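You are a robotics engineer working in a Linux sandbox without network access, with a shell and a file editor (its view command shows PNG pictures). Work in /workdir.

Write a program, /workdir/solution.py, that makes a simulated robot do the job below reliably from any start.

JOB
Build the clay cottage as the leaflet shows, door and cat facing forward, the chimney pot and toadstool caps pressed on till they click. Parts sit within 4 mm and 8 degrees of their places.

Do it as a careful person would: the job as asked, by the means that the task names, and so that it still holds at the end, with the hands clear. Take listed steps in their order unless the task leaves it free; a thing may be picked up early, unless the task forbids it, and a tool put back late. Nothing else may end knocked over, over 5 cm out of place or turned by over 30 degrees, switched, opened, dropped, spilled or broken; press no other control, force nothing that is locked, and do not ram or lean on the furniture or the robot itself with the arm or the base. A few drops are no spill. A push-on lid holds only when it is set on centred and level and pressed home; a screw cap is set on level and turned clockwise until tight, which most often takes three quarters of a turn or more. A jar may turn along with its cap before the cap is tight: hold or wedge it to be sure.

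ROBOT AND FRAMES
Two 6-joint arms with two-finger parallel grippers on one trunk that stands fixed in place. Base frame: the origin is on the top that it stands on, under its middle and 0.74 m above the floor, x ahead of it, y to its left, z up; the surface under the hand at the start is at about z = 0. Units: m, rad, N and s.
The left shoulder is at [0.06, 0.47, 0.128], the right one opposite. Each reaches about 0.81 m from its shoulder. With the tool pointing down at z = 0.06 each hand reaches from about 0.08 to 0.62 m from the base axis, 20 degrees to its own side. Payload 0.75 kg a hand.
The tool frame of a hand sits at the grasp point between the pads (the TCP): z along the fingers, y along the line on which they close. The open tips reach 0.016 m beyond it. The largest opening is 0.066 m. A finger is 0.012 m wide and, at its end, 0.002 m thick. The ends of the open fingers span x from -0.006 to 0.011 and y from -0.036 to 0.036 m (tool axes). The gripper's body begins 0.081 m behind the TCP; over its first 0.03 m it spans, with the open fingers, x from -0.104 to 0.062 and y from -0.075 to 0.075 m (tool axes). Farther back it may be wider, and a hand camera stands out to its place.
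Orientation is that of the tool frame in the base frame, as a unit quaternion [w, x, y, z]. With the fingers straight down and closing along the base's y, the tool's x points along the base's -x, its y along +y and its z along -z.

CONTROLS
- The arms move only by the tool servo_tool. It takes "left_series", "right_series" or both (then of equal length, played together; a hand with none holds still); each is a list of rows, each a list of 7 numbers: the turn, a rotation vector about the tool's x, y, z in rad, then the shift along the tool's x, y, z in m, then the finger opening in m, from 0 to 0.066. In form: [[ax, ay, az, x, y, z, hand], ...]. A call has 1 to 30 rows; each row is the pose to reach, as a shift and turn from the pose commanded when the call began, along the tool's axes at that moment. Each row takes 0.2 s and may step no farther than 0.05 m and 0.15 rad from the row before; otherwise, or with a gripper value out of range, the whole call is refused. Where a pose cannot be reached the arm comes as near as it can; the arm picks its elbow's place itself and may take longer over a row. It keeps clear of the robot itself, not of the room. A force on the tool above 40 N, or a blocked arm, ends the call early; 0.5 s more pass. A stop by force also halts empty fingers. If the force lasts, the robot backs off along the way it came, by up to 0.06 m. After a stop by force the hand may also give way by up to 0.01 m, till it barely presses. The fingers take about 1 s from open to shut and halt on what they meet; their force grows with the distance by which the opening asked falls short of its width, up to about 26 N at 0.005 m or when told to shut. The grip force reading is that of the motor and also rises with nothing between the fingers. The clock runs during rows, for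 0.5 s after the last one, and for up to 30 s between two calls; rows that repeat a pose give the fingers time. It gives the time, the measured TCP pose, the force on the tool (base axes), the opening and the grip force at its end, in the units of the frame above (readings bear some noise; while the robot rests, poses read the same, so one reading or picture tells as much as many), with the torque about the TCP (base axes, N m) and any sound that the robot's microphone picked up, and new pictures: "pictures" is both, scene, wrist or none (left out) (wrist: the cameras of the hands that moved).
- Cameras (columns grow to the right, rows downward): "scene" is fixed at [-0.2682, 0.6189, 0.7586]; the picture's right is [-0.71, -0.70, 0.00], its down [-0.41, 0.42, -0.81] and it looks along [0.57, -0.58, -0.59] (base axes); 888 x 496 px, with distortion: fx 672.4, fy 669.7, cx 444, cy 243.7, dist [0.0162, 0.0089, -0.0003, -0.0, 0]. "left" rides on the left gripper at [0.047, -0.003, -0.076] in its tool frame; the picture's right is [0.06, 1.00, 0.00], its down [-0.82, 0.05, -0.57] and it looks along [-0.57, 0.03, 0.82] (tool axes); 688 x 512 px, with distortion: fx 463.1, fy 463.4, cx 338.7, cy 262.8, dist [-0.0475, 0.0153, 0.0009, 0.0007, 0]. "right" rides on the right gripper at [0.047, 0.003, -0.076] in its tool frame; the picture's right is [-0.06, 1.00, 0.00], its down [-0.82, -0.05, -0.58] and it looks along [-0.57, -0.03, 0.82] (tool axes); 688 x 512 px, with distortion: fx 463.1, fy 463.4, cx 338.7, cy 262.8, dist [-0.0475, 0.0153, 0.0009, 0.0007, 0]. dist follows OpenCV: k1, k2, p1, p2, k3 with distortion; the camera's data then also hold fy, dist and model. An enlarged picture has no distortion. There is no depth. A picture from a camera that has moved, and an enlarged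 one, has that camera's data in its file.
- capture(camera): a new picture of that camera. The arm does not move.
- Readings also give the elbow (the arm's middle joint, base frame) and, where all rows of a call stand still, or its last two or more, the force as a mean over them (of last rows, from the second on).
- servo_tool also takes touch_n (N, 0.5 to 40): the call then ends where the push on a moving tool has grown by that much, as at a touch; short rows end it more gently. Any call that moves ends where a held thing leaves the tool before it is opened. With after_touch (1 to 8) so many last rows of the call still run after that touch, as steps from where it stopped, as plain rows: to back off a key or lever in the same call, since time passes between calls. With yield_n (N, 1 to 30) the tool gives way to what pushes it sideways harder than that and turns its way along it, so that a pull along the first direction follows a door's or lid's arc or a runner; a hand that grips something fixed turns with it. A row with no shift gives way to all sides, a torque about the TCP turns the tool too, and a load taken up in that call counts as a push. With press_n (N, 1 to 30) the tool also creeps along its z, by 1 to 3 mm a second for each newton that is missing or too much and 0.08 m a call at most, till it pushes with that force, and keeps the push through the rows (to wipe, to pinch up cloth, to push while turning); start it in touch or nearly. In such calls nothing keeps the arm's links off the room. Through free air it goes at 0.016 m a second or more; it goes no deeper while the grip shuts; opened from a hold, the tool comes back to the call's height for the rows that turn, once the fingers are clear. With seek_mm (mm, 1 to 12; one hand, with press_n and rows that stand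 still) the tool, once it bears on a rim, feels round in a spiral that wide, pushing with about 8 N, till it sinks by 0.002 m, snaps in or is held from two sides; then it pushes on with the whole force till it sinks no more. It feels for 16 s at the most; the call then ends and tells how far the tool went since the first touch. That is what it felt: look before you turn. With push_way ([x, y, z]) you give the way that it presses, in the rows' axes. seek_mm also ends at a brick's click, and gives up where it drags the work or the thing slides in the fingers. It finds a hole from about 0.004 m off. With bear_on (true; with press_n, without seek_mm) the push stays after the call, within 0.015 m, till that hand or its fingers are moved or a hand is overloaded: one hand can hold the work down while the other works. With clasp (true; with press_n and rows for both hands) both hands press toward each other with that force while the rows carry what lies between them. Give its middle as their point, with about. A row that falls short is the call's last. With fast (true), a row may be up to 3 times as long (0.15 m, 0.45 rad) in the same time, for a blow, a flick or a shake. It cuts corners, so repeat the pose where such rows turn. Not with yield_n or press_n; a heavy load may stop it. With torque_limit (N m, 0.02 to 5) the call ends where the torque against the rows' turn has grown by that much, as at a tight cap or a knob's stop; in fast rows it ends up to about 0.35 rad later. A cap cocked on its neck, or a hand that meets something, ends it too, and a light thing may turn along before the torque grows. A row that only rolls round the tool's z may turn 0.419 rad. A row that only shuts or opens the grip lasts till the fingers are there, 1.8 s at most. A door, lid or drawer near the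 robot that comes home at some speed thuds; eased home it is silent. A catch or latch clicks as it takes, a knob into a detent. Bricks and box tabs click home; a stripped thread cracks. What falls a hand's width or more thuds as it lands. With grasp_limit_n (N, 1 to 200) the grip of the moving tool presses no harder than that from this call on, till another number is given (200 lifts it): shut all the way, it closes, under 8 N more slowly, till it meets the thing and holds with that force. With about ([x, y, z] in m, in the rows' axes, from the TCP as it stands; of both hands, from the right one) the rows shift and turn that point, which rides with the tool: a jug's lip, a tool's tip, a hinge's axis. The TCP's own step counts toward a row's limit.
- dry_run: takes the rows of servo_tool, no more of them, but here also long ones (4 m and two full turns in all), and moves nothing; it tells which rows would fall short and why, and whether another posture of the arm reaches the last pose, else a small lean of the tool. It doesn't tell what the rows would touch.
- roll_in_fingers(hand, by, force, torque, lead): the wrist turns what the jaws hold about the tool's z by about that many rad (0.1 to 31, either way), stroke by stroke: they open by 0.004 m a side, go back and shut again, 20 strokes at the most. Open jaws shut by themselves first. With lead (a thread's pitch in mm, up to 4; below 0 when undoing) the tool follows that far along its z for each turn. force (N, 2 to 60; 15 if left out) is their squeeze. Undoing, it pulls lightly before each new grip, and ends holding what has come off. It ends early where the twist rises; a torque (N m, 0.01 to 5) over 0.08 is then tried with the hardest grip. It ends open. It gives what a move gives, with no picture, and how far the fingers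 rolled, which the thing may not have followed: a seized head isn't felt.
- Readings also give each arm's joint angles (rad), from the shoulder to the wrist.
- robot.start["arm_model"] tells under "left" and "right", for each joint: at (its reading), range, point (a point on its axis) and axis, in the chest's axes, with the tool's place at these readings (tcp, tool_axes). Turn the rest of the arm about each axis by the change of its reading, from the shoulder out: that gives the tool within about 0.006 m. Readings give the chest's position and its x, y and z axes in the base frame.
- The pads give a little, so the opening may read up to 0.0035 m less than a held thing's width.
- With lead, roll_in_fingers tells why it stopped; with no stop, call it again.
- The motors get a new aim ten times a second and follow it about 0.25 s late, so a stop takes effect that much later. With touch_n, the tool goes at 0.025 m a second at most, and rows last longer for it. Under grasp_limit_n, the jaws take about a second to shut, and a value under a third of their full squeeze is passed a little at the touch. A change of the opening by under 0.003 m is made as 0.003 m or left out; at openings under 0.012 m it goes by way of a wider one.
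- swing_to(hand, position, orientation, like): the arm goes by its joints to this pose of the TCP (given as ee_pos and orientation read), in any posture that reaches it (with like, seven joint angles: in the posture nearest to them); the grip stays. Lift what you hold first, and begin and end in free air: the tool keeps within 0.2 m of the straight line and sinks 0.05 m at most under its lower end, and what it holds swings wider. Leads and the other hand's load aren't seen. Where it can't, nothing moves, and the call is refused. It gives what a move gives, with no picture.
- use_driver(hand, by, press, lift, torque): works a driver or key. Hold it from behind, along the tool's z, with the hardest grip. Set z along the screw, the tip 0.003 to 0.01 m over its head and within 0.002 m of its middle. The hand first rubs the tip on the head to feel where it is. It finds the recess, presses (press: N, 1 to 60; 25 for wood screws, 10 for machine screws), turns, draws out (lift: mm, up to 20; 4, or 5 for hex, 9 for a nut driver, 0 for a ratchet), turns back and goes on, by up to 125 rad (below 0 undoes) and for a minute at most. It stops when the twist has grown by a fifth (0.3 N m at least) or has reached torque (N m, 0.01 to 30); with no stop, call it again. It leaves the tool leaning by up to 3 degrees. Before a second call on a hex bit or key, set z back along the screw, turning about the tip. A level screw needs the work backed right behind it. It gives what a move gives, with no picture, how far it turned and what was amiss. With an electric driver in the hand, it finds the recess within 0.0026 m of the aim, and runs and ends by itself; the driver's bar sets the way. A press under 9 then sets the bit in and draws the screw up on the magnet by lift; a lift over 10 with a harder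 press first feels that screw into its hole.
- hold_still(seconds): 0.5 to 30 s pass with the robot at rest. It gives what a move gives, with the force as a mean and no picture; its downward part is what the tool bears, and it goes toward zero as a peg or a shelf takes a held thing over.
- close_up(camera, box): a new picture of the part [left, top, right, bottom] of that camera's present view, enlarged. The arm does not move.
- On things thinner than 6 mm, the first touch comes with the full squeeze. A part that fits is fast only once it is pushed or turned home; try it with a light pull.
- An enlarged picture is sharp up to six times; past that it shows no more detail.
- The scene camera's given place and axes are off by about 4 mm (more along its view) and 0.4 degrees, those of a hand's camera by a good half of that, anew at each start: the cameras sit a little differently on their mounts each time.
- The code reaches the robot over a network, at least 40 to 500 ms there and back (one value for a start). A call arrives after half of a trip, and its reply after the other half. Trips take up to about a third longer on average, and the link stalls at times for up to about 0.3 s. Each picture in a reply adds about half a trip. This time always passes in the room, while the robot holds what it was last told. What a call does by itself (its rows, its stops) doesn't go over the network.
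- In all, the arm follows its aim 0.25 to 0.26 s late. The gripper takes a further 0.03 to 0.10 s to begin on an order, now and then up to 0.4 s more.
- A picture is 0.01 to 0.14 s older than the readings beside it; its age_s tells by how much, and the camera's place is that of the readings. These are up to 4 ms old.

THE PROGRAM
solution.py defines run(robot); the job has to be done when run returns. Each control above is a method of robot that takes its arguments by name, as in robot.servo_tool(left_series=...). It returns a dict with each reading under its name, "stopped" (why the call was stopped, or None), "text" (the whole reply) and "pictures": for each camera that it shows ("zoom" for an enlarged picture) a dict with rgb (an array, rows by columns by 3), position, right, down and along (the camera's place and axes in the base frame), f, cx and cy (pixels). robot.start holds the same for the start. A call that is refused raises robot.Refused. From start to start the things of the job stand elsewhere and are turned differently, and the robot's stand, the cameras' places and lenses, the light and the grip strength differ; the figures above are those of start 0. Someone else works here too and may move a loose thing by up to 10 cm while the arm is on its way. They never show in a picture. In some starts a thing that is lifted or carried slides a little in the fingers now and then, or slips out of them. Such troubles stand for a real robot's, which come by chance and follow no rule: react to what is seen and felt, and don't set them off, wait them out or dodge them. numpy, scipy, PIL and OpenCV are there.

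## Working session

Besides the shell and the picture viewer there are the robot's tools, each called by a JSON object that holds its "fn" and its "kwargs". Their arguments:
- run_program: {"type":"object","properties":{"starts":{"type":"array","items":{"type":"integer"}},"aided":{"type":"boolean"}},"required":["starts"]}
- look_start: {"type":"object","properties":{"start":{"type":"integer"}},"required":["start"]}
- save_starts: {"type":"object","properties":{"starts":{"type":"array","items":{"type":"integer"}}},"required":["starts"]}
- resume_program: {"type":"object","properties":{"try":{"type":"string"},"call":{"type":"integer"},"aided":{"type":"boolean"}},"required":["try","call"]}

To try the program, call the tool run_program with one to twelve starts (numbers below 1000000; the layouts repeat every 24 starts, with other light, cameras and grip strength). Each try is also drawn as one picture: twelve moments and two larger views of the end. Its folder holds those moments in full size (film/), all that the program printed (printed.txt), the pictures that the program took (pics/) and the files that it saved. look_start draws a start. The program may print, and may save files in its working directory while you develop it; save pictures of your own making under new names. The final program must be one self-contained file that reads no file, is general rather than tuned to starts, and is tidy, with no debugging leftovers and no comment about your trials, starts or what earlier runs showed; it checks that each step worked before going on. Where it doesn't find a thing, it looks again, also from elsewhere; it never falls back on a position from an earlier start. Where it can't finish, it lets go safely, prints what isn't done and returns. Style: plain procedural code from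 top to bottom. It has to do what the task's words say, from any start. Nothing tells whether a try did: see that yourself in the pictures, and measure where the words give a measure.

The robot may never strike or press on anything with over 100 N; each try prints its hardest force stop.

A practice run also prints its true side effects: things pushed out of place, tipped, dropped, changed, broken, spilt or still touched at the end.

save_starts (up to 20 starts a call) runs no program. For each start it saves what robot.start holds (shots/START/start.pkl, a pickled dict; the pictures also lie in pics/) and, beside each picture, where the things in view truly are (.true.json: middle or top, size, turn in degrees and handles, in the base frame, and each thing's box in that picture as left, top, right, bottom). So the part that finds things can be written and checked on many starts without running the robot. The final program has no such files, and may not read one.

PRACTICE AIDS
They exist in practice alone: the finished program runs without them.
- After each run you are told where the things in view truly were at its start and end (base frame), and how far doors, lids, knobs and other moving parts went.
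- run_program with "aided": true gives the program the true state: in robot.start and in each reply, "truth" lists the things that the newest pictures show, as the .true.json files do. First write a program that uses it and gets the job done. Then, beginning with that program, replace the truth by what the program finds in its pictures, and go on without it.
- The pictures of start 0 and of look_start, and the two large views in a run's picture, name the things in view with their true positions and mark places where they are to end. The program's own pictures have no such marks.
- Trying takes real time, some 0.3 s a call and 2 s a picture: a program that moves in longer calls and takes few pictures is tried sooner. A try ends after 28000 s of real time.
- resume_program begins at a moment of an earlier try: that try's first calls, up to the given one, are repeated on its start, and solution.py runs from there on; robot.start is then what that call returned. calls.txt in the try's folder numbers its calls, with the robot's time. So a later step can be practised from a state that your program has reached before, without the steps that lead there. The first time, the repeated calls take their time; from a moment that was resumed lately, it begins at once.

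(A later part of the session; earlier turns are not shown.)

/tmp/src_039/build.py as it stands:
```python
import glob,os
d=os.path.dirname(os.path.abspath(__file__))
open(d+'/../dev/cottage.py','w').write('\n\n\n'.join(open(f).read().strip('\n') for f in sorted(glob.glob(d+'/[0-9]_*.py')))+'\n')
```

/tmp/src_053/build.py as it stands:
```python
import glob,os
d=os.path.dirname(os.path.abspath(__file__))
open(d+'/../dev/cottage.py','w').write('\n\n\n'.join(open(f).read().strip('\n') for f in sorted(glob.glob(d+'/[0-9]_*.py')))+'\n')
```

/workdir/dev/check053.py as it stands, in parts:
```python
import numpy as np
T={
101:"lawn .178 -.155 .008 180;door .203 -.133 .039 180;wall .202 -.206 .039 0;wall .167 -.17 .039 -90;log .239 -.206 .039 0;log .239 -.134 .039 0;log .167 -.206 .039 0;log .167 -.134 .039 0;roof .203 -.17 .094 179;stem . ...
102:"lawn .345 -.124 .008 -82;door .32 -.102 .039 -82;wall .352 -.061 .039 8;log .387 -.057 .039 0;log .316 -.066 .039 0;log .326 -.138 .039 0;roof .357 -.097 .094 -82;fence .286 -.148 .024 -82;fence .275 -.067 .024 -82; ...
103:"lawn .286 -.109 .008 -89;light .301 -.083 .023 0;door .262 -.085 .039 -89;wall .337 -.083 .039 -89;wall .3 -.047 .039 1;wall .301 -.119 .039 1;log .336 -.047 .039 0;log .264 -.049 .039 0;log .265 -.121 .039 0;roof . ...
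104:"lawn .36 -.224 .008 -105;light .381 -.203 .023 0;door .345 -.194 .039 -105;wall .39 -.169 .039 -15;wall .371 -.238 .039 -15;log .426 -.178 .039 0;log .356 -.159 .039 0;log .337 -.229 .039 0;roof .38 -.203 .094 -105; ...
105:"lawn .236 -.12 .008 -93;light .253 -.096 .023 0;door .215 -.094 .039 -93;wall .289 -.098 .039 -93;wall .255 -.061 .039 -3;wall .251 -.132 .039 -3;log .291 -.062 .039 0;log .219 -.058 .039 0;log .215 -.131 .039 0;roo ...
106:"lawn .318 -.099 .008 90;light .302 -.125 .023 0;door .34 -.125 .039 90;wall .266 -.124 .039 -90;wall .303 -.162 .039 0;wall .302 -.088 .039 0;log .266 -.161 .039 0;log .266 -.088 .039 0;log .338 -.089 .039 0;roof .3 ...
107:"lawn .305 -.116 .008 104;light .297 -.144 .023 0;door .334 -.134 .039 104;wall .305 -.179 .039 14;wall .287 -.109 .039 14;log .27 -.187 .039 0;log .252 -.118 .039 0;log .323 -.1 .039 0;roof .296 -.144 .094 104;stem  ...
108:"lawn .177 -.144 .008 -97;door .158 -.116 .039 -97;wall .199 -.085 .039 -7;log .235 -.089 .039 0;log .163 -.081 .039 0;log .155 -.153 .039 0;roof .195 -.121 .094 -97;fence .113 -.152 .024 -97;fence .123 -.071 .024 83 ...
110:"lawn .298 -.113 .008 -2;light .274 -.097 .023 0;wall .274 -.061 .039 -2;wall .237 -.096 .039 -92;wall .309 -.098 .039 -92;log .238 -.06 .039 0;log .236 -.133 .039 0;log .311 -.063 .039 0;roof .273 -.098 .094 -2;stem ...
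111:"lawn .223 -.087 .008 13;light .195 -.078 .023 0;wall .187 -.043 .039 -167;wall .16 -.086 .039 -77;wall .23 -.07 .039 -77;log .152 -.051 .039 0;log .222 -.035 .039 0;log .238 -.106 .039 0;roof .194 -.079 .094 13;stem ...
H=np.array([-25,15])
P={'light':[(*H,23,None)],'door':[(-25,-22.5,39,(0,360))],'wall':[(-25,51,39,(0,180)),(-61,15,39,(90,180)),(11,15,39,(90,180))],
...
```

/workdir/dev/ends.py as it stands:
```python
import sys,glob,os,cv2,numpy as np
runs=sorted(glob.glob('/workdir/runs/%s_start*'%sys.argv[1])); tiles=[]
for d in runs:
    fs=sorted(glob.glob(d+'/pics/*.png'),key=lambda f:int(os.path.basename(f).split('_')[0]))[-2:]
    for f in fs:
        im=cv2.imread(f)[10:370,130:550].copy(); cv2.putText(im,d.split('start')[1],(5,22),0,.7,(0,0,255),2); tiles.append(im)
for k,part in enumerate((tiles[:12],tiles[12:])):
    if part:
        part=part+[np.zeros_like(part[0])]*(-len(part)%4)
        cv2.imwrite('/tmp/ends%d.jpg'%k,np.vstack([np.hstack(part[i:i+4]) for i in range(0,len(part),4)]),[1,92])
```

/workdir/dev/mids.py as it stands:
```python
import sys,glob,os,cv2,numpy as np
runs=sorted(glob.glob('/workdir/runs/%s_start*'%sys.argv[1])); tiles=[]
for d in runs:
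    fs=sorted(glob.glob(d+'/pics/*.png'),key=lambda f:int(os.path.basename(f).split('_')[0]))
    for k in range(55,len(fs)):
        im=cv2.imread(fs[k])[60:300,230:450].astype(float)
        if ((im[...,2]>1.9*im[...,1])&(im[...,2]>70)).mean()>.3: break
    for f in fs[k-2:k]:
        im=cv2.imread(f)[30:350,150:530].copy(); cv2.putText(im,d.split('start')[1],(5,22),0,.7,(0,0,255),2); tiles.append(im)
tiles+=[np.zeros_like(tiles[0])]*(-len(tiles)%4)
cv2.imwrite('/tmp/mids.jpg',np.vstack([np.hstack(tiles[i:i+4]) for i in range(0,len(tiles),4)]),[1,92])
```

View /tmp/ends0.jpg

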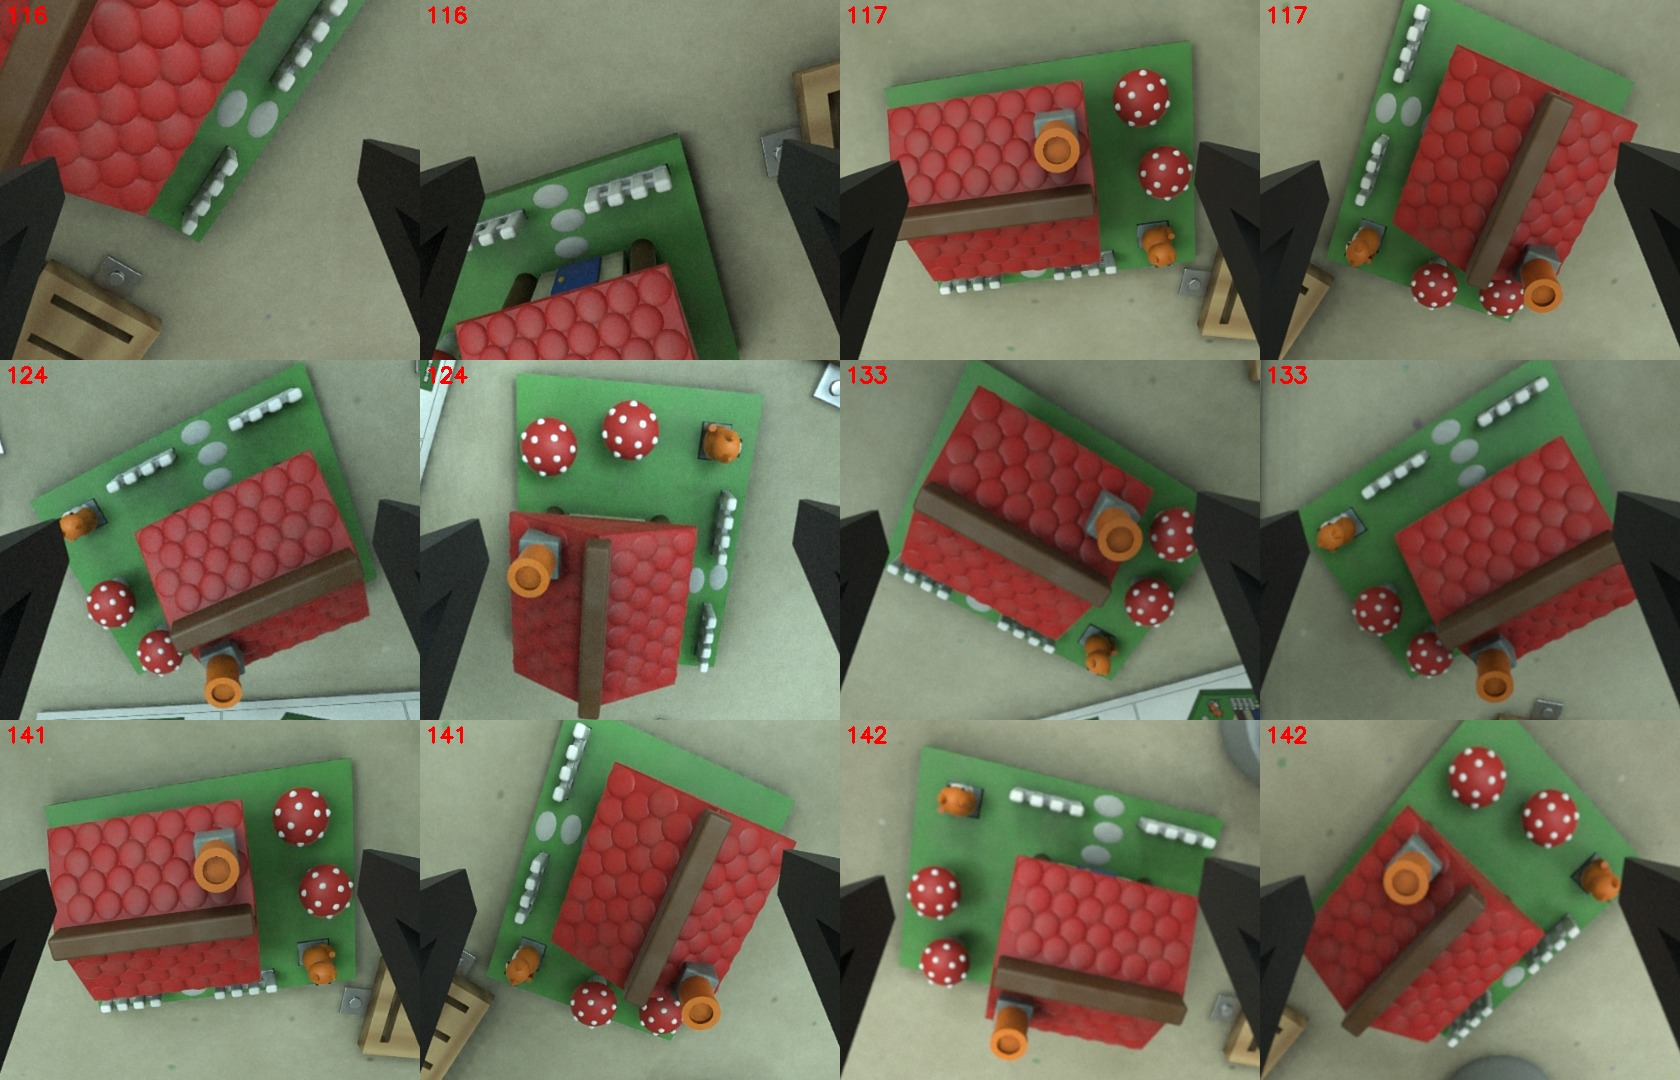

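```bash
cd /workdir; grep "seat fence\|INSPECTED\|inspect" runs/062_start116/log.txt | tail -10 | cut -c1-100; grep -h "seat fence" runs/062_start1[1-4][1-47]/log.txt | awk '{printf "%s/%s ",$3,$5}'; echo
sed -i 's/\btrials\b/twists/g' src/3_vision.py; python3 src/build.py; grep -n "twists" dev/cottage.py; python3 -m pyflakes dev/cottage.py 2>&1 | head
```

```text
  INSPECTED [('roof', [-0.1, -0.7, -1.5], np.float64(0.5))]
  inspect #721
    seat fence s0.57 n81 sh0.44
    seat fence s0.55 n78 sh0.45
    seat fence s0.27 n74 sh0.44
    seat fence s0.35 n75 sh0.42
    seat fence s0.52 n98 sh0.44
    seat fence s0.41 n98 sh0.44
    seat fence s0.51 n107 sh0.47
  INSPECTED [('roof', [-0.3, -0.7, -1.9], np.float64(0.7))]
s0.50/sh0.23 s0.54/sh0.29 s0.51/sh0.43 s0.51/sh0.41 s0.64/sh0.46 s0.58/sh0.44 s0.33/sh0.44 s0.32/sh0.44 s0.46/sh0.23 s0.45/sh0.27 s0.57/sh0.46 s0.63/sh0.45 s0.48/sh0.24 s0.51/sh0.30 s0.45/sh0.45 s0.49/sh0.43 s0.54/sh0.43 s0.55/sh0.39 s0.27/sh0.42 s0.31/sh0.46 
487:    twists = np.vstack([np.zeros(6), random.normal(size=(1500, 6))])
491:        columns = np.clip(np.rint(twists @ effect.T) + reach + 1, 0, 2 * reach + 2).astype(int)
492:        worth = soft[np.arange(len(effect)), columns].mean(1) - 0.002 * np.sum(twists * twists, 1)
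493:        best = twists[np.argsort(-worth)[:40]]
495:        twists = np.vstack([best, np.repeat(best, 20, 0) + random.normal(size=(800, 6)) @ scatter])
python3.13: No module named pyflakes
```

```bash
cd /workdir; cp dev/cottage.py solution.py; cp dev/cottage.py dev/cottage_063.py; python3 -c "import ast;ast.parse(open('solution.py').read());print('ok')"; ls runs | grep -c "start1\(2[5-9]\|3[0-24-9]\|40\|4[3-9]\)$"
```

```text
ok
0
```

{"fn": "run_program", "kwargs": {"starts": [125,126,127,128,129,130,131,132,134,135]}}

```text
start 125: the program ran to its end; ended at 1312 s after 743 calls; force stops 0; side effects: none; picture: runs/063_start125/film.png
truly, at the start (base frame, m): cottage lawn middle [0.178, -0.155, 0.008], turned 180.0 degrees; battery tea light middle [0.061, 0.07, 0.018], turned 24.0 degrees; blue door wall middle [0.215, 0.054, 0.039], turned 0.0 degrees; window wall middle [0.215, 0.089, 0.039], turned 0.0 degrees; window wall middle [0.215, 0.123, 0.039], turned 0.0 degrees; window wall middle [0.215, 0.157, 0.039], turned 0.0 degrees; corner log middle [0.196, -0.296, 0.039], turned -90.0 degrees; corner log middle [0.196, -0.34, 0.039], turned -90.0 degrees; corner log middle [0.244, -0.296, 0.039], turned -90.0 degrees; corner log middle [0.244, -0.34, 0.039], turned -90.0 degrees; cottage roof middle [0.357, 0.111, 0.028], turned 50.0 degrees; toadstool stem middle [0.305, -0.242, 0.023], turned -93.0 degrees; toadstool stem middle [0.143, -0.269, 0.023], turned -105.0 degrees; picket fence middle [0.215, 0.225, 0.024], turned 0.0 degrees; picket fence middle [0.215, 0.191, 0.024], turned 0.0 degrees; cat figure middle [0.295, -0.308, 0.026], turned 174.0 degrees
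truly, at the end (base frame, m): cottage lawn middle [0.178, -0.155, 0.008], turned 180.0 degrees; blue door wall middle [0.203, -0.133, 0.039], turned 180.0 degrees; window wall middle [0.203, -0.207, 0.039], turned 0.0 degrees; window wall middle [0.167, -0.17, 0.039], turned -90.0 degrees; corner log middle [0.239, -0.134, 0.039], turned -120.0 degrees; corner log middle [0.167, -0.206, 0.039], turned -44.0 degrees; corner log middle [0.167, -0.134, 0.039], turned -121.0 degrees; cottage roof middle [0.203, -0.171, 0.094], turned -180.0 degrees; toadstool stem middle [0.118, -0.205, 0.028], turned 119.0 degrees; toadstool stem middle [0.106, -0.159, 0.028], turned -136.0 degrees; picket fence middle [0.162, -0.093, 0.024], turned 0.0 degrees; picket fence middle [0.244, -0.093, 0.024], turned 0.0 degrees; cat figure middle [0.11, -0.104, 0.031], turned -180.0 degrees; chimney pot middle [0.167, -0.201, 0.12], turned -45.0 degrees; toadstool cap middle [0.106, -0.159, 0.052], turned 81.0 degrees; toadstool cap middle [0.118, -0.205, 0.052], turned -105.0 degrees
Trying again, because the roof is not where it was
The cottage is built.

start 126: the program ran to its end; ended at 1405 s after 881 calls; force stops 0; side effects: none; picture: runs/063_start126/film.png
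truly, at the start (base frame, m): cottage lawn middle [0.345, -0.124, 0.008], turned -82.0 degrees; battery tea light middle [0.113, -0.049, 0.018], turned -54.0 degrees; blue door wall middle [0.215, 0.054, 0.039], turned 0.0 degrees; window wall middle [0.215, 0.089, 0.039], turned 0.0 degrees; window wall middle [0.215, 0.123, 0.039], turned 0.0 degrees; window wall middle [0.215, 0.157, 0.039], turned 0.0 degrees; corner log middle [0.196, -0.296, 0.039], turned -90.0 degrees; corner log middle [0.196, -0.34, 0.039], turned -90.0 degrees; corner log middle [0.244, -0.296, 0.039], turned -90.0 degrees; corner log middle [0.244, -0.34, 0.039], turned -90.0 degrees; cottage roof middle [0.371, 0.178, 0.028], turned -114.0 degrees; toadstool stem middle [0.337, -0.29, 0.023], turned -32.0 degrees; toadstool stem middle [0.393, -0.428, 0.023], turned 117.0 degrees; picket fence middle [0.215, 0.225, 0.024], turned 0.0 degrees; picket fence middle [0.215, 0.191, 0.024], turned 0.0 degrees; cat figure middle [0.283, -0.466, 0.026], turned 45.0 degrees
truly, at the end (base frame, m): cottage lawn middle [0.345, -0.124, 0.008], turned -82.0 degrees; blue door wall middle [0.32, -0.102, 0.039], turned -82.0 degrees; window wall middle [0.351, -0.06, 0.039], turned 8.0 degrees; corner log middle [0.387, -0.057, 0.039], turned -52.0 degrees; corner log middle [0.316, -0.066, 0.039], turned -127.0 degrees; corner log middle [0.326, -0.138, 0.039], turned -113.0 degrees; cottage roof middle [0.358, -0.097, 0.094], turned -82.0 degrees; picket fence middle [0.286, -0.148, 0.024], turned -82.0 degrees; picket fence middle [0.275, -0.067, 0.024], turned -82.0 degrees; cat figure middle [0.304, -0.198, 0.031], turned -81.0 degrees; chimney pot middle [0.392, -0.129, 0.12], turned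 96.0 degrees; toadstool cap middle [0.403, -0.176, 0.052], turned -5.0 degrees; toadstool cap middle [0.359, -0.195, 0.052], turned -67.0 degrees; button box middle [0.275, -0.651, 0.014], turned -85.0 degrees; magnet box middle [0.18, -0.651, 0.015], turned -94.0 degrees; address label middle [0.42, -0.706, 0.075], turned -90.0 degrees
Trying again, because something keeps the fingers from the wall
Trying again, because something keeps the fingers from the wall
The cottage is built.

start 127: the program ran to its end; ended at 1270 s after 760 calls; force stops 0; side effects: none; picture: runs/063_start127/film.png
truly, at the start (base frame, m): cottage lawn middle [0.286, -0.109, 0.008], turned -89.0 degrees; battery tea light middle [0.493, 0.159, 0.018], turned 115.0 degrees; blue door wall middle [0.265, 0.054, 0.039], turned 0.0 degrees; window wall middle [0.265, 0.089, 0.039], turned 0.0 degrees; window wall middle [0.265, 0.123, 0.039], turned 0.0 degrees; window wall middle [0.265, 0.157, 0.039], turned 0.0 degrees; corner log middle [0.246, -0.296, 0.039], turned -90.0 degrees; corner log middle [0.246, -0.34, 0.039], turned -90.0 degrees; corner log middle [0.294, -0.296, 0.039], turned -90.0 degrees; corner log middle [0.294, -0.34, 0.039], turned -90.0 degrees; cottage roof middle [0.387, 0.089, 0.028], turned -83.0 degrees; toadstool stem middle [0.325, -0.444, 0.023], turned -18.0 degrees; toadstool stem middle [0.429, -0.263, 0.023], turned 114.0 degrees; picket fence middle [0.265, 0.225, 0.024], turned 0.0 degrees; picket fence middle [0.265, 0.191, 0.024], turned 0.0 degrees; cat figure middle [0.44, -0.097, 0.026], turned -175.0 degrees
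truly, at the end (base frame, m): cottage lawn middle [0.286, -0.108, 0.008], turned -89.0 degrees; battery tea light middle [0.301, -0.083, 0.023], turned 67.0 degrees; window wall middle [0.336, -0.082, 0.039], turned -89.0 degrees; window wall middle [0.299, -0.047, 0.039], turned 1.0 degrees; window wall middle [0.301, -0.119, 0.039], turned 1.0 degrees; corner log middle [0.336, -0.046, 0.039], turned -44.0 degrees; corner log middle [0.264, -0.047, 0.039], turned -135.0 degrees; cottage roof middle [0.301, -0.083, 0.094], turned -89.0 degrees; picket fence middle [0.224, -0.125, 0.024], turned -89.0 degrees; picket fence middle [0.223, -0.043, 0.024], turned -89.0 degrees; cat figure middle [0.237, -0.177, 0.031], turned -89.0 degrees; chimney pot middle [0.332, -0.119, 0.12], turned -74.0 degrees; toadstool cap middle [0.291, -0.18, 0.052], turned -127.0 degrees; toadstool cap middle [0.337, -0.167, 0.052], turned 146.0 degrees; orange t-shirt middle [0.338, 0.585, 0.022], its own corners (two of the hem, then the upper outer ends) [[0.388, 0.608, 0.003], [0.334, 0.579, 0.002], [0.306, 0.647, 0.001], [0.382, 0.47, 0.002]], the middle of its top edge [0.293, 0.55, 0.002], 22% lying open; button box middle [0.325, -0.651, 0.014], turned -85.0 degrees
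Trying again, because the door may have slid in the fingers
The cottage is built.

start 128: the program ran to its end; ended at 1136 s after 746 calls; force stops 0; side effects: none; picture: runs/063_start128/film.png
truly, at the start (base frame, m): cottage lawn middle [0.36, -0.224, 0.008], turned -105.0 degrees; battery tea light middle [0.333, 0.141, 0.018], turned 165.0 degrees; blue door wall middle [0.215, -0.046, 0.039], turned 0.0 degrees; window wall middle [0.215, -0.011, 0.039], turned 0.0 degrees; window wall middle [0.215, 0.023, 0.039], turned 0.0 degrees; window wall middle [0.215, 0.057, 0.039], turned 0.0 degrees; corner log middle [0.196, -0.396, 0.039], turned -90.0 degrees; corner log middle [0.196, -0.44, 0.039], turned -90.0 degrees; corner log middle [0.244, -0.396, 0.039], turned -90.0 degrees; corner log middle [0.244, -0.44, 0.039], turned -90.0 degrees; cottage roof middle [0.348, 0.02, 0.028], turned -58.0 degrees; toadstool stem middle [0.302, -0.367, 0.023], turned 109.0 degrees; toadstool stem middle [0.187, -0.269, 0.023], turned -140.0 degrees; picket fence middle [0.215, 0.125, 0.024], turned 0.0 degrees; picket fence middle [0.215, 0.091, 0.024], turned 0.0 degrees; cat figure middle [0.13, -0.236, 0.026], turned 128.0 degrees
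truly, at the end (base frame, m): cottage lawn middle [0.36, -0.224, 0.008], turned -105.0 degrees; blue door wall middle [0.345, -0.194, 0.039], turned -105.0 degrees; window wall middle [0.39, -0.169, 0.039], turned -15.0 degrees; window wall middle [0.372, -0.238, 0.039], turned -15.0 degrees; corner log middle [0.425, -0.178, 0.039], turned -46.0 degrees; corner log middle [0.356, -0.159, 0.039], turned 60.0 degrees; corner log middle [0.407, -0.248, 0.039], turned -74.0 degrees; corner log middle [0.337, -0.229, 0.039], turned 30.0 degrees; cottage roof middle [0.381, -0.204, 0.094], turned -105.0 degrees; toadstool stem middle [0.393, -0.294, 0.028], turned 74.0 degrees; toadstool stem middle [0.345, -0.294, 0.028], turned -149.0 degrees; picket fence middle [0.296, -0.223, 0.024], turned -105.0 degrees; picket fence middle [0.317, -0.144, 0.024], turned -105.0 degrees; cat figure middle [0.294, -0.276, 0.031], turned -105.0 degrees; chimney pot middle [0.401, -0.247, 0.12], turned -90.0 degrees; toadstool cap middle [0.345, -0.294, 0.052], turned 146.0 degrees
The cottage is built.

start 129: the program ran to its end; ended at 1327 s after 741 calls; force stops 0; side effects: none; picture: runs/063_start129/film.png
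truly, at the start (base frame, m): cottage lawn middle [0.237, -0.121, 0.008], turned -93.0 degrees; battery tea light middle [0.402, -0.168, 0.018], turned -164.0 degrees; blue door wall middle [0.215, 0.054, 0.039], turned 0.0 degrees; window wall middle [0.215, 0.089, 0.039], turned 0.0 degrees; window wall middle [0.215, 0.123, 0.039], turned 0.0 degrees; window wall middle [0.215, 0.157, 0.039], turned 0.0 degrees; corner log middle [0.196, -0.296, 0.039], turned -90.0 degrees; corner log middle [0.196, -0.34, 0.039], turned -90.0 degrees; corner log middle [0.244, -0.296, 0.039], turned -90.0 degrees; corner log middle [0.244, -0.34, 0.039], turned -90.0 degrees; cottage roof middle [0.375, 0.126, 0.028], turned 174.0 degrees; toadstool stem middle [0.087, -0.138, 0.023], turned 104.0 degrees; toadstool stem middle [0.334, -0.301, 0.023], turned -84.0 degrees; picket fence middle [0.215, 0.225, 0.024], turned 0.0 degrees; picket fence middle [0.215, 0.191, 0.024], turned 0.0 degrees; cat figure middle [0.405, -0.353, 0.026], turned -109.0 degrees
truly, at the end (base frame, m): cottage lawn middle [0.237, -0.121, 0.008], turned -93.0 degrees; battery tea light middle [0.253, -0.097, 0.023], turned -127.0 degrees; blue door wall middle [0.216, -0.094, 0.039], turned -93.0 degrees; window wall middle [0.289, -0.098, 0.039], turned -93.0 degrees; window wall middle [0.254, -0.061, 0.039], turned -3.0 degrees; window wall middle [0.251, -0.133, 0.039], turned -3.0 degrees; corner log middle [0.29, -0.063, 0.039], turned -48.0 degrees; corner log middle [0.219, -0.059, 0.039], turned -150.0 degrees; corner log middle [0.215, -0.131, 0.039], turned -123.0 degrees; cottage roof middle [0.253, -0.097, 0.094], turned -94.0 degrees; picket fence middle [0.174, -0.133, 0.024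], turned -93.0 degrees; picket fence middle [0.178, -0.052, 0.024], turned -93.0 degrees; cat figure middle [0.183, -0.186, 0.031], turned -93.0 degrees; chimney pot middle [0.281, -0.135, 0.12], turned -48.0 degrees; toadstool cap middle [0.237, -0.193, 0.052], turned -163.0 degrees; orange t-shirt middle [0.288, 0.585, 0.022], its own corners (two of the hem, then the upper outer ends) [[0.338, 0.609, 0.003], [0.284, 0.579, 0.002], [0.255, 0.647, 0.001], [0.332, 0.47, 0.002]], the middle of its top edge [0.243, 0.55, 0.002], 22% lying open
Trying again, because the door may have slid in the fingers
The cottage is built.

start 130: the program ran to its end; ended at 1518 s after 883 calls; force stops 0; side effects: none; picture: runs/063_start130/film.png
truly, at the start (base frame, m): cottage lawn middle [0.317, -0.099, 0.008], turned 90.0 degrees; battery tea light middle [0.108, 0.156, 0.018], turned 131.0 degrees; blue door wall middle [0.215, 0.054, 0.039], turned 0.0 degrees; window wall middle [0.215, 0.089, 0.039], turned 0.0 degrees; window wall middle [0.215, 0.123, 0.039], turned 0.0 degrees; window wall middle [0.215, 0.157, 0.039], turned 0.0 degrees; corner log middle [0.196, -0.296, 0.039], turned -90.0 degrees; corner log middle [0.196, -0.34, 0.039], turned -90.0 degrees; corner log middle [0.244, -0.296, 0.039], turned -90.0 degrees; corner log middle [0.244, -0.34, 0.039], turned -90.0 degrees; cottage roof middle [0.366, 0.199, 0.028], turned 112.0 degrees; toadstool stem middle [0.131, -0.154, 0.023], turned 32.0 degrees; toadstool stem middle [0.319, -0.293, 0.023], turned 64.0 degrees; picket fence middle [0.215, 0.225, 0.024], turned 0.0 degrees; picket fence middle [0.215, 0.191, 0.024], turned 0.0 degrees; cat figure middle [0.381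, -0.249, 0.026], turned -89.0 degrees
truly, at the end (base frame, m): cottage lawn middle [0.317, -0.099, 0.008], turned 90.0 degrees; battery tea light middle [0.302, -0.125, 0.023], turned 63.0 degrees; blue door wall middle [0.34, -0.125, 0.039], turned 90.0 degrees; window wall middle [0.267, -0.124, 0.039], turned -90.0 degrees; window wall middle [0.302, -0.16, 0.039], turned 0.0 degrees; window wall middle [0.302, -0.089, 0.039], turned 0.0 degrees; corner log middle [0.266, -0.16, 0.039], turned -60.0 degrees; corner log middle [0.266, -0.088, 0.039], turned -80.0 degrees; corner log middle [0.338, -0.088, 0.039], turned -120.0 degrees; cottage roof middle [0.302, -0.125, 0.094], turned 90.0 degrees; toadstool stem middle [0.267, -0.039, 0.028], turned -5.0 degrees; toadstool stem middle [0.313, -0.027, 0.028], turned -121.0 degrees; picket fence middle [0.38, -0.083, 0.024], turned 90.0 degrees; cat figure middle [0.368, -0.032, 0.031], turned 90.0 degrees; chimney pot middle [0.272, -0.088, 0.12], turned -176.0 degrees; toadstool cap middle [0.313, -0.027, 0.052], turned -89.0 degrees
Trying again, because the door may have slid in the fingers
The cottage is built.

start 131: the program ran to its end; ended at 1408 s after 877 calls; force stops 0; side effects: none; picture: runs/063_start131/film.png
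truly, at the start (base frame, m): cottage lawn middle [0.305, -0.116, 0.008], turned 104.0 degrees; battery tea light middle [0.054, 0.264, 0.018], turned 78.0 degrees; blue door wall middle [0.215, 0.054, 0.039], turned 0.0 degrees; window wall middle [0.215, 0.089, 0.039], turned 0.0 degrees; window wall middle [0.215, 0.123, 0.039], turned 0.0 degrees; window wall middle [0.215, 0.157, 0.039], turned 0.0 degrees; corner log middle [0.196, -0.296, 0.039], turned -90.0 degrees; corner log middle [0.196, -0.34, 0.039], turned -90.0 degrees; corner log middle [0.244, -0.296, 0.039], turned -90.0 degrees; corner log middle [0.244, -0.34, 0.039], turned -90.0 degrees; cottage roof middle [0.399, 0.154, 0.028], turned 178.0 degrees; toadstool stem middle [0.327, -0.357, 0.023], turned 135.0 degrees; toadstool stem middle [0.158, -0.2, 0.023], turned 3.0 degrees; picket fence middle [0.215, 0.225, 0.024], turned 0.0 degrees; picket fence middle [0.215, 0.191, 0.024], turned 0.0 degrees; cat figure middle [0.404, -0.499, 0.026], turned 160.0 degrees
truly, at the end (base frame, m): cottage lawn middle [0.305, -0.116, 0.008], turned 104.0 degrees; battery tea light middle [0.297, -0.143, 0.023], turned 66.0 degrees; blue door wall middle [0.332, -0.135, 0.039], turned 104.0 degrees; window wall middle [0.261, -0.152, 0.039], turned -76.0 degrees; window wall middle [0.305, -0.179, 0.039], turned 14.0 degrees; window wall middle [0.288, -0.109, 0.039], turned 14.0 degrees; corner log middle [0.27, -0.188, 0.039], turned -46.0 degrees; corner log middle [0.253, -0.118, 0.039], turned -61.0 degrees; corner log middle [0.322, -0.1, 0.039], turned -121.0 degrees; cottage roof middle [0.296, -0.145, 0.094], turned 104.0 degrees; toadstool stem middle [0.242, -0.07, 0.028], turned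 -51.0 degrees; toadstool stem middle [0.283, -0.047, 0.028], turned -50.0 degrees; picket fence middle [0.361, -0.084, 0.024], turned 104.0 degrees; cat figure middle [0.337, -0.038, 0.031], turned 105.0 degrees; chimney pot middle [0.259, -0.117, 0.12], turned -179.0 degrees; toadstool cap middle [0.242, -0.07, 0.052], turned 79.0 degrees
Trying again, because the door may have slid in the fingers
The cottage is built.

start 132: the program ran to its end; ended at 1246 s after 739 calls; force stops 0; side effects: none; picture: runs/063_start132/film.png
truly, at the start (base frame, m): cottage lawn middle [0.177, -0.144, 0.008], turned -97.0 degrees; battery tea light middle [0.111, 0.229, 0.018], turned -30.0 degrees; blue door wall middle [0.215, 0.004, 0.039], turned 0.0 degrees; window wall middle [0.215, 0.039, 0.039], turned 0.0 degrees; window wall middle [0.215, 0.073, 0.039], turned 0.0 degrees; window wall middle [0.215, 0.107, 0.039], turned 0.0 degrees; corner log middle [0.196, -0.346, 0.039], turned -90.0 degrees; corner log middle [0.196, -0.39, 0.039], turned -90.0 degrees; corner log middle [0.244, -0.346, 0.039], turned -90.0 degrees; corner log middle [0.244, -0.39, 0.039], turned -90.0 degrees; cottage roof middle [0.391, 0.114, 0.028], turned 3.0 degrees; toadstool stem middle [0.336, -0.442, 0.023], turned -171.0 degrees; toadstool stem middle [0.276, -0.494, 0.023], turned -167.0 degrees; picket fence middle [0.215, 0.175, 0.024], turned 0.0 degrees; picket fence middle [0.215, 0.141, 0.024], turned 0.0 degrees; cat figure middle [0.426, -0.173, 0.026], turned -14.0 degrees
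truly, at the end (base frame, m): cottage lawn middle [0.177, -0.144, 0.008], turned -97.0 degrees; blue door wall middle [0.157, -0.116, 0.039], turned -97.0 degrees; window wall middle [0.199, -0.085, 0.039], turned -7.0 degrees; corner log middle [0.235, -0.089, 0.039], turned -52.0 degrees; corner log middle [0.164, -0.081, 0.039], turned 24.0 degrees; corner log middle [0.155, -0.152, 0.039], turned -127.0 degrees; cottage roof middle [0.196, -0.122, 0.094], turned -96.0 degrees; toadstool stem middle [0.172, -0.216, 0.028], turned -6.0 degrees; picket fence middle [0.113, -0.152, 0.024], turned -97.0 degrees; picket fence middle [0.123, -0.07, 0.024], turned 83.0 degrees; cat figure middle [0.119, -0.205, 0.031], turned -96.0 degrees; chimney pot middle [0.222, -0.161, 0.12], turned -67.0 degrees; toadstool cap middle [0.219, -0.209, 0.052], turned 40.0 degrees; toadstool cap middle [0.172, -0.216, 0.052], turned 46.0 degrees; orange t-shirt middle [0.288, 0.535, 0.022], its own corners (two of the hem, then the upper outer ends) [[0.338, 0.559, 0.003], [0.284, 0.529, 0.002], [0.256, 0.597, 0.001], [0.332, 0.42, 0.002]], the middle of its top edge [0.243, 0.5, 0.002], 22% lying open; button box middle [0.275, -0.701, 0.014], turned -85.0 degrees
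Trying again, because something keeps the fingers from the cap
The cottage is built.

start 134: the program ran to its end; ended at 1483 s after 898 calls; force stops 0; side effects: none; picture: runs/063_start134/film.png
truly, at the start (base frame, m): cottage lawn middle [0.298, -0.113, 0.008], turned -2.0 degrees; battery tea light middle [0.055, 0.26, 0.018], turned -64.0 degrees; blue door wall middle [0.215, 0.054, 0.039], turned 0.0 degrees; window wall middle [0.215, 0.089, 0.039], turned 0.0 degrees; window wall middle [0.215, 0.123, 0.039], turned 0.0 degrees; window wall middle [0.215, 0.157, 0.039], turned 0.0 degrees; corner log middle [0.196, -0.296, 0.039], turned -90.0 degrees; corner log middle [0.196, -0.34, 0.039], turned -90.0 degrees; corner log middle [0.244, -0.296, 0.039], turned -90.0 degrees; cottage roof middle [0.325, 0.115, 0.028], turned -100.0 degrees; toadstool stem middle [0.322, -0.317, 0.023], turned -131.0 degrees; toadstool stem middle [0.276, -0.233, 0.023], turned 179.0 degrees; picket fence middle [0.215, 0.225, 0.024], turned 0.0 degrees; picket fence middle [0.215, 0.191, 0.024], turned 0.0 degrees; cat figure middle [0.339, -0.417, 0.026], turned 52.0 degrees; chimney pot middle [0.454, -0.291, 0.009], turned -114.0 degrees
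truly, at the end (base frame, m): cottage lawn middle [0.298, -0.113, 0.008], turned -2.0 degrees; battery tea light middle [0.274, -0.097, 0.023], turned -54.0 degrees; blue door wall middle [0.272, -0.134, 0.039], turned -1.0 degrees; window wall middle [0.274, -0.061, 0.039], turned -2.0 degrees; window wall middle [0.237, -0.096, 0.039], turned -92.0 degrees; corner log middle [0.238, -0.06, 0.039], turned -47.0 degrees; corner log middle [0.237, -0.132, 0.039], turned -127.0 degrees; corner log middle [0.31, -0.063, 0.039], turned -92.0 degrees; corner log middle [0.309, -0.135, 0.039], turned -123.0 degrees; cottage roof middle [0.273, -0.097, 0.094], turned -2.0 degrees; toadstool stem middle [0.37, -0.111, 0.028], turned 58.0 degrees; toadstool stem middle [0.36, -0.065, 0.028], turned -160.0 degrees; picket fence middle [0.312, -0.176, 0.024], turned -2.0 degrees; picket fence middle [0.23, -0.173, 0.024], turned -2.0 degrees; cat figure middle [0.364, -0.166, 0.031], turned -1.0 degrees; chimney pot middle [0.31, -0.069, 0.12], turned 89.0 degrees
Trying again, because the cap is not where it was
The cottage is built.

start 135: the program ran to its end; ended at 1256 s after 783 calls; force stops 0; side effects: none; picture: runs/063_start135/film.png
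truly, at the start (base frame, m): cottage lawn middle [0.223, -0.087, 0.008], turned 13.0 degrees; battery tea light middle [0.321, 0.084, 0.018], turned 3.0 degrees; blue door wall middle [0.215, 0.054, 0.039], turned 0.0 degrees; window wall middle [0.215, 0.089, 0.039], turned 0.0 degrees; window wall middle [0.215, 0.123, 0.039], turned 0.0 degrees; window wall middle [0.215, 0.157, 0.039], turned 0.0 degrees; corner log middle [0.196, -0.296, 0.039], turned -90.0 degrees; corner log middle [0.196, -0.34, 0.039], turned -90.0 degrees; corner log middle [0.244, -0.296, 0.039], turned -90.0 degrees; corner log middle [0.244, -0.34, 0.039], turned -90.0 degrees; cottage roof middle [0.441, 0.22, 0.028], turned 144.0 degrees; toadstool stem middle [0.314, -0.448, 0.023], turned -95.0 degrees; toadstool stem middle [0.273, -0.22, 0.023], turned -62.0 degrees; picket fence middle [0.215, 0.225, 0.024], turned 0.0 degrees; picket fence middle [0.215, 0.191, 0.024], turned 0.0 degrees; cat figure middle [0.338, -0.24, 0.026], turned -99.0 degrees
truly, at the end (base frame, m): cottage lawn middle [0.223, -0.087, 0.008], turned 13.0 degrees; window wall middle [0.187, -0.043, 0.039], turned -167.0 degrees; corner log middle [0.152, -0.051, 0.039], turned -21.0 degrees; corner log middle [0.222, -0.036, 0.039], turned -78.0 degrees; cottage roof middle [0.194, -0.079, 0.094], turned 13.0 degrees; toadstool stem middle [0.292, -0.068, 0.028], turned 126.0 degrees; toadstool stem middle [0.27, -0.026, 0.028], turned -23.0 degrees; picket fence middle [0.252, -0.145, 0.024], turned 13.0 degrees; picket fence middle [0.172, -0.163, 0.024], turned 13.0 degrees; cat figure middle [0.3, -0.122, 0.031], turned 13.0 degrees; chimney pot middle [0.223, -0.042, 0.12], turned 43.0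 degrees; toadstool cap middle [0.27, -0.026, 0.052], turned -39.0 degrees; toadstool cap middle [0.292, -0.068, 0.052], turned 141.0 degrees; orange t-shirt middle [0.288, 0.585, 0.022], its own corners (two of the hem, then the upper outer ends) [[0.338, 0.609, 0.003], [0.284, 0.579, 0.002], [0.255, 0.647, 0.001], [0.332, 0.47, 0.002]], the middle of its top edge [0.243, 0.55, 0.002], 22% lying open; button box middle [0.275, -0.651, 0.014], turned -85.0 degrees; magnet box middle [0.18, -0.651, 0.015], turned -94.0 degrees
Trying again, because the door may have slid in the fingers
Trying again, because the door may have slid in the fingers
Trying again, because the fence may have slid in the fingers
The cottage is built.
```

```bash
cd /workdir; python3 - <<'E'
s=open('dev/check053.py').read(); tail=s[s.index('H=np.array'):]
T='''import numpy as np
T={
125:"lawn .178 -.155 .008 180;door .203 -.133 .039 180;wall .203 -.207 .039 0;wall .167 -.17 .039 -90;log .239 -.134 .039 0;log .167 -.206 .039 0;log .167 -.134 .039 0;roof .203 -.171 .094 -180;stem .118 -.205 .028 0;stem .106 -.159 .028 0;fence .162 -.093 .024 0;fence .244 -.093 .024 0;cat .11 -.104 .031 -180;pot .167 -.201 .12 0;cap .106 -.159 .052 0;cap .118 -.205 .052 0",
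126:"lawn .345 -.124 .008 -82;door .32 -.102 .039 -82;wall .351 -.06 .039 8;log .387 -.057 .039 0;log .316 -.066 .039 0;log .326 -.138 .039 0;roof .358 -.097 .094 -82;fence .286 -.148 .024 -82;fence .275 -.067 .024 -82;cat .304 -.198 .031 -81;pot .392 -.129 .12 0;cap .403 -.176 .052 0;cap .359 -.195 .052 0",
127:"lawn .286 -.108 .008 -89;light .301 -.083 .023 0;wall .336 -.082 .039 -89;wall .299 -.047 .039 1;wall .301 -.119 .039 1;log .336 -.046 .039 0;log .264 -.047 .039 0;roof .301 -.083 .094 -89;fence .224 -.125 .024 -89;fence .223 -.043 .024 -89;cat .237 -.177 .031 -89;pot .332 -.119 .12 0;cap .291 -.18 .052 0;cap .337 -.167 .052 0",
128:"lawn .36 -.224 .008 -105;door .345 -.194 .039 -105;wall .39 -.169 .039 -15;wall .372 -.238 .039 -15;log .425 -.178 .039 0;log .356 -.159 .039 0;log .407 -.248 .039 0;log .337 -.229 .039 0;roof .381 -.204 .094 -105;stem .393 -.294 .028 0;stem .345 -.294 .028 0;fence .296 -.223 .024 -105;fence .317 -.144 .024 -105;cat .294 -.276 .031 -105;pot .401 -.247 .12 0;cap .345 -.294 .052 0",
129:"lawn .237 -.121 .008 -93;light .253 -.097 .023 0;door .216 -.094 .039 -93;wall .289 -.098 .039 -93;wall .254 -.061 .039 -3;wall .251 -.133 .039 -3;log .29 -.063 .039 0;log .219 -.059 .039 0;log .215 -.131 .039 0;roof .253 -.097 .094 -94;fence .174 -.133 .024 -93;fence .178 -.052 .024 -93;cat .183 -.186 .031 -93;pot .281 -.135 .12 0;cap .237 -.193 .052 0",
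130:"lawn .317 -.099 .008 90;light .302 -.125 .023 0;door .34 -.125 .039 90;wall .267 -.124 .039 -90;wall .302 -.16 .039 0;wall .302 -.089 .039 0;log .266 -.16 .039 0;log .266 -.088 .039 0;log .338 -.088 .039 0;roof .302 -.125 .094 90;stem .267 -.039 .028 0;stem .313 -.027 .028 0;fence .38 -.083 .024 90;cat .368 -.032 .031 90;pot .272 -.088 .12 0;cap .313 -.027 .052 0",
131:"lawn .305 -.116 .008 104;light .297 -.143 .023 0;door .332 -.135 .039 104;wall .261 -.152 .039 -76;wall .305 -.179 .039 14;wall .288 -.109 .039 14;log .27 -.188 .039 0;log .253 -.118 .039 0;log .322 -.1 .039 0;roof .296 -.145 .094 104;stem .242 -.07 .028 0;stem .283 -.047 .028 0;fence .361 -.084 .024 104;cat .337 -.038 .031 105;pot .259 -.117 .12 0;cap .242 -.07 .052 0",
132:"lawn .177 -.144 .008 -97;door .157 -.116 .039 -97;wall .199 -.085 .039 -7;log .235 -.089 .039 0;log .164 -.081 .039 0;log .155 -.152 .039 0;roof .196 -.122 .094 -96;stem .172 -.216 .028 0;fence .113 -.152 .024 -97;fence .123 -.07 .024 83;cat .119 -.205 .031 -96;pot .222 -.161 .12 0;cap .219 -.209 .052 0;cap .172 -.216 .052 0",
134:"lawn .298 -.113 .008 -2;light .274 -.097 .023 0;door .272 -.134 .039 -1;wall .274 -.061 .039 -2;wall .237 -.096 .039 -92;log .238 -.06 .039 0;log .237 -.132 .039 0;log .31 -.063 .039 0;log .309 -.135 .039 0;roof .273 -.097 .094 -2;stem .37 -.111 .028 0;stem .36 -.065 .028 0;fence .312 -.176 .024 -2;fence .23 -.173 .024 -2;cat .364 -.166 .031 -1;pot .31 -.069 .12 0",
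135:"lawn .223 -.087 .008 13;wall .187 -.043 .039 -167;log .152 -.051 .039 0;log .222 -.036 .039 0;roof .194 -.079 .094 13;stem .292 -.068 .028 0;stem .27 -.026 .028 0;fence .252 -.145 .024 13;fence .172 -.163 .024 13;cat .3 -.122 .031 13;pot .223 -.042 .12 0;cap .27 -.026 .052 0;cap .292 -.068 .052 0"}
'''
open('dev/check063.py','w').write(T+tail)
E
python3 dev/check063.py; python3 dev/ends.py 063; python3 dev/mids.py 063; ls runs/063_start125; head -5 runs/063_start125/calls.txt
```

```text
125 15 worst 1.0 mm (pot) worst turn 0.0
126 12 worst 1.6 mm (roof) worst turn 1.0
127 13 worst 1.1 mm (pot) worst turn 0
128 15 worst 0.9 mm (stem) worst turn 0.0
129 14 worst 1.2 mm (wall) worst turn 1.0
130 15 worst 1.4 mm (cat) worst turn 0
131 15 worst 1.5 mm (fence) worst turn 1.0
132 13 worst 1.8 mm (pot) worst turn 1.0
134 15 worst 1.0 mm (log) worst turn 1.0
135 12 worst 1.7 mm (cat) worst turn 0.0
calls.txt
film
film.png
pics
printed.txt
solution.py
1 2.2 s swing_to
2 3.2 s servo_tool
3 4.7 s swing_to
4 5.7 s servo_tool
5 7.6 s swing_to
```

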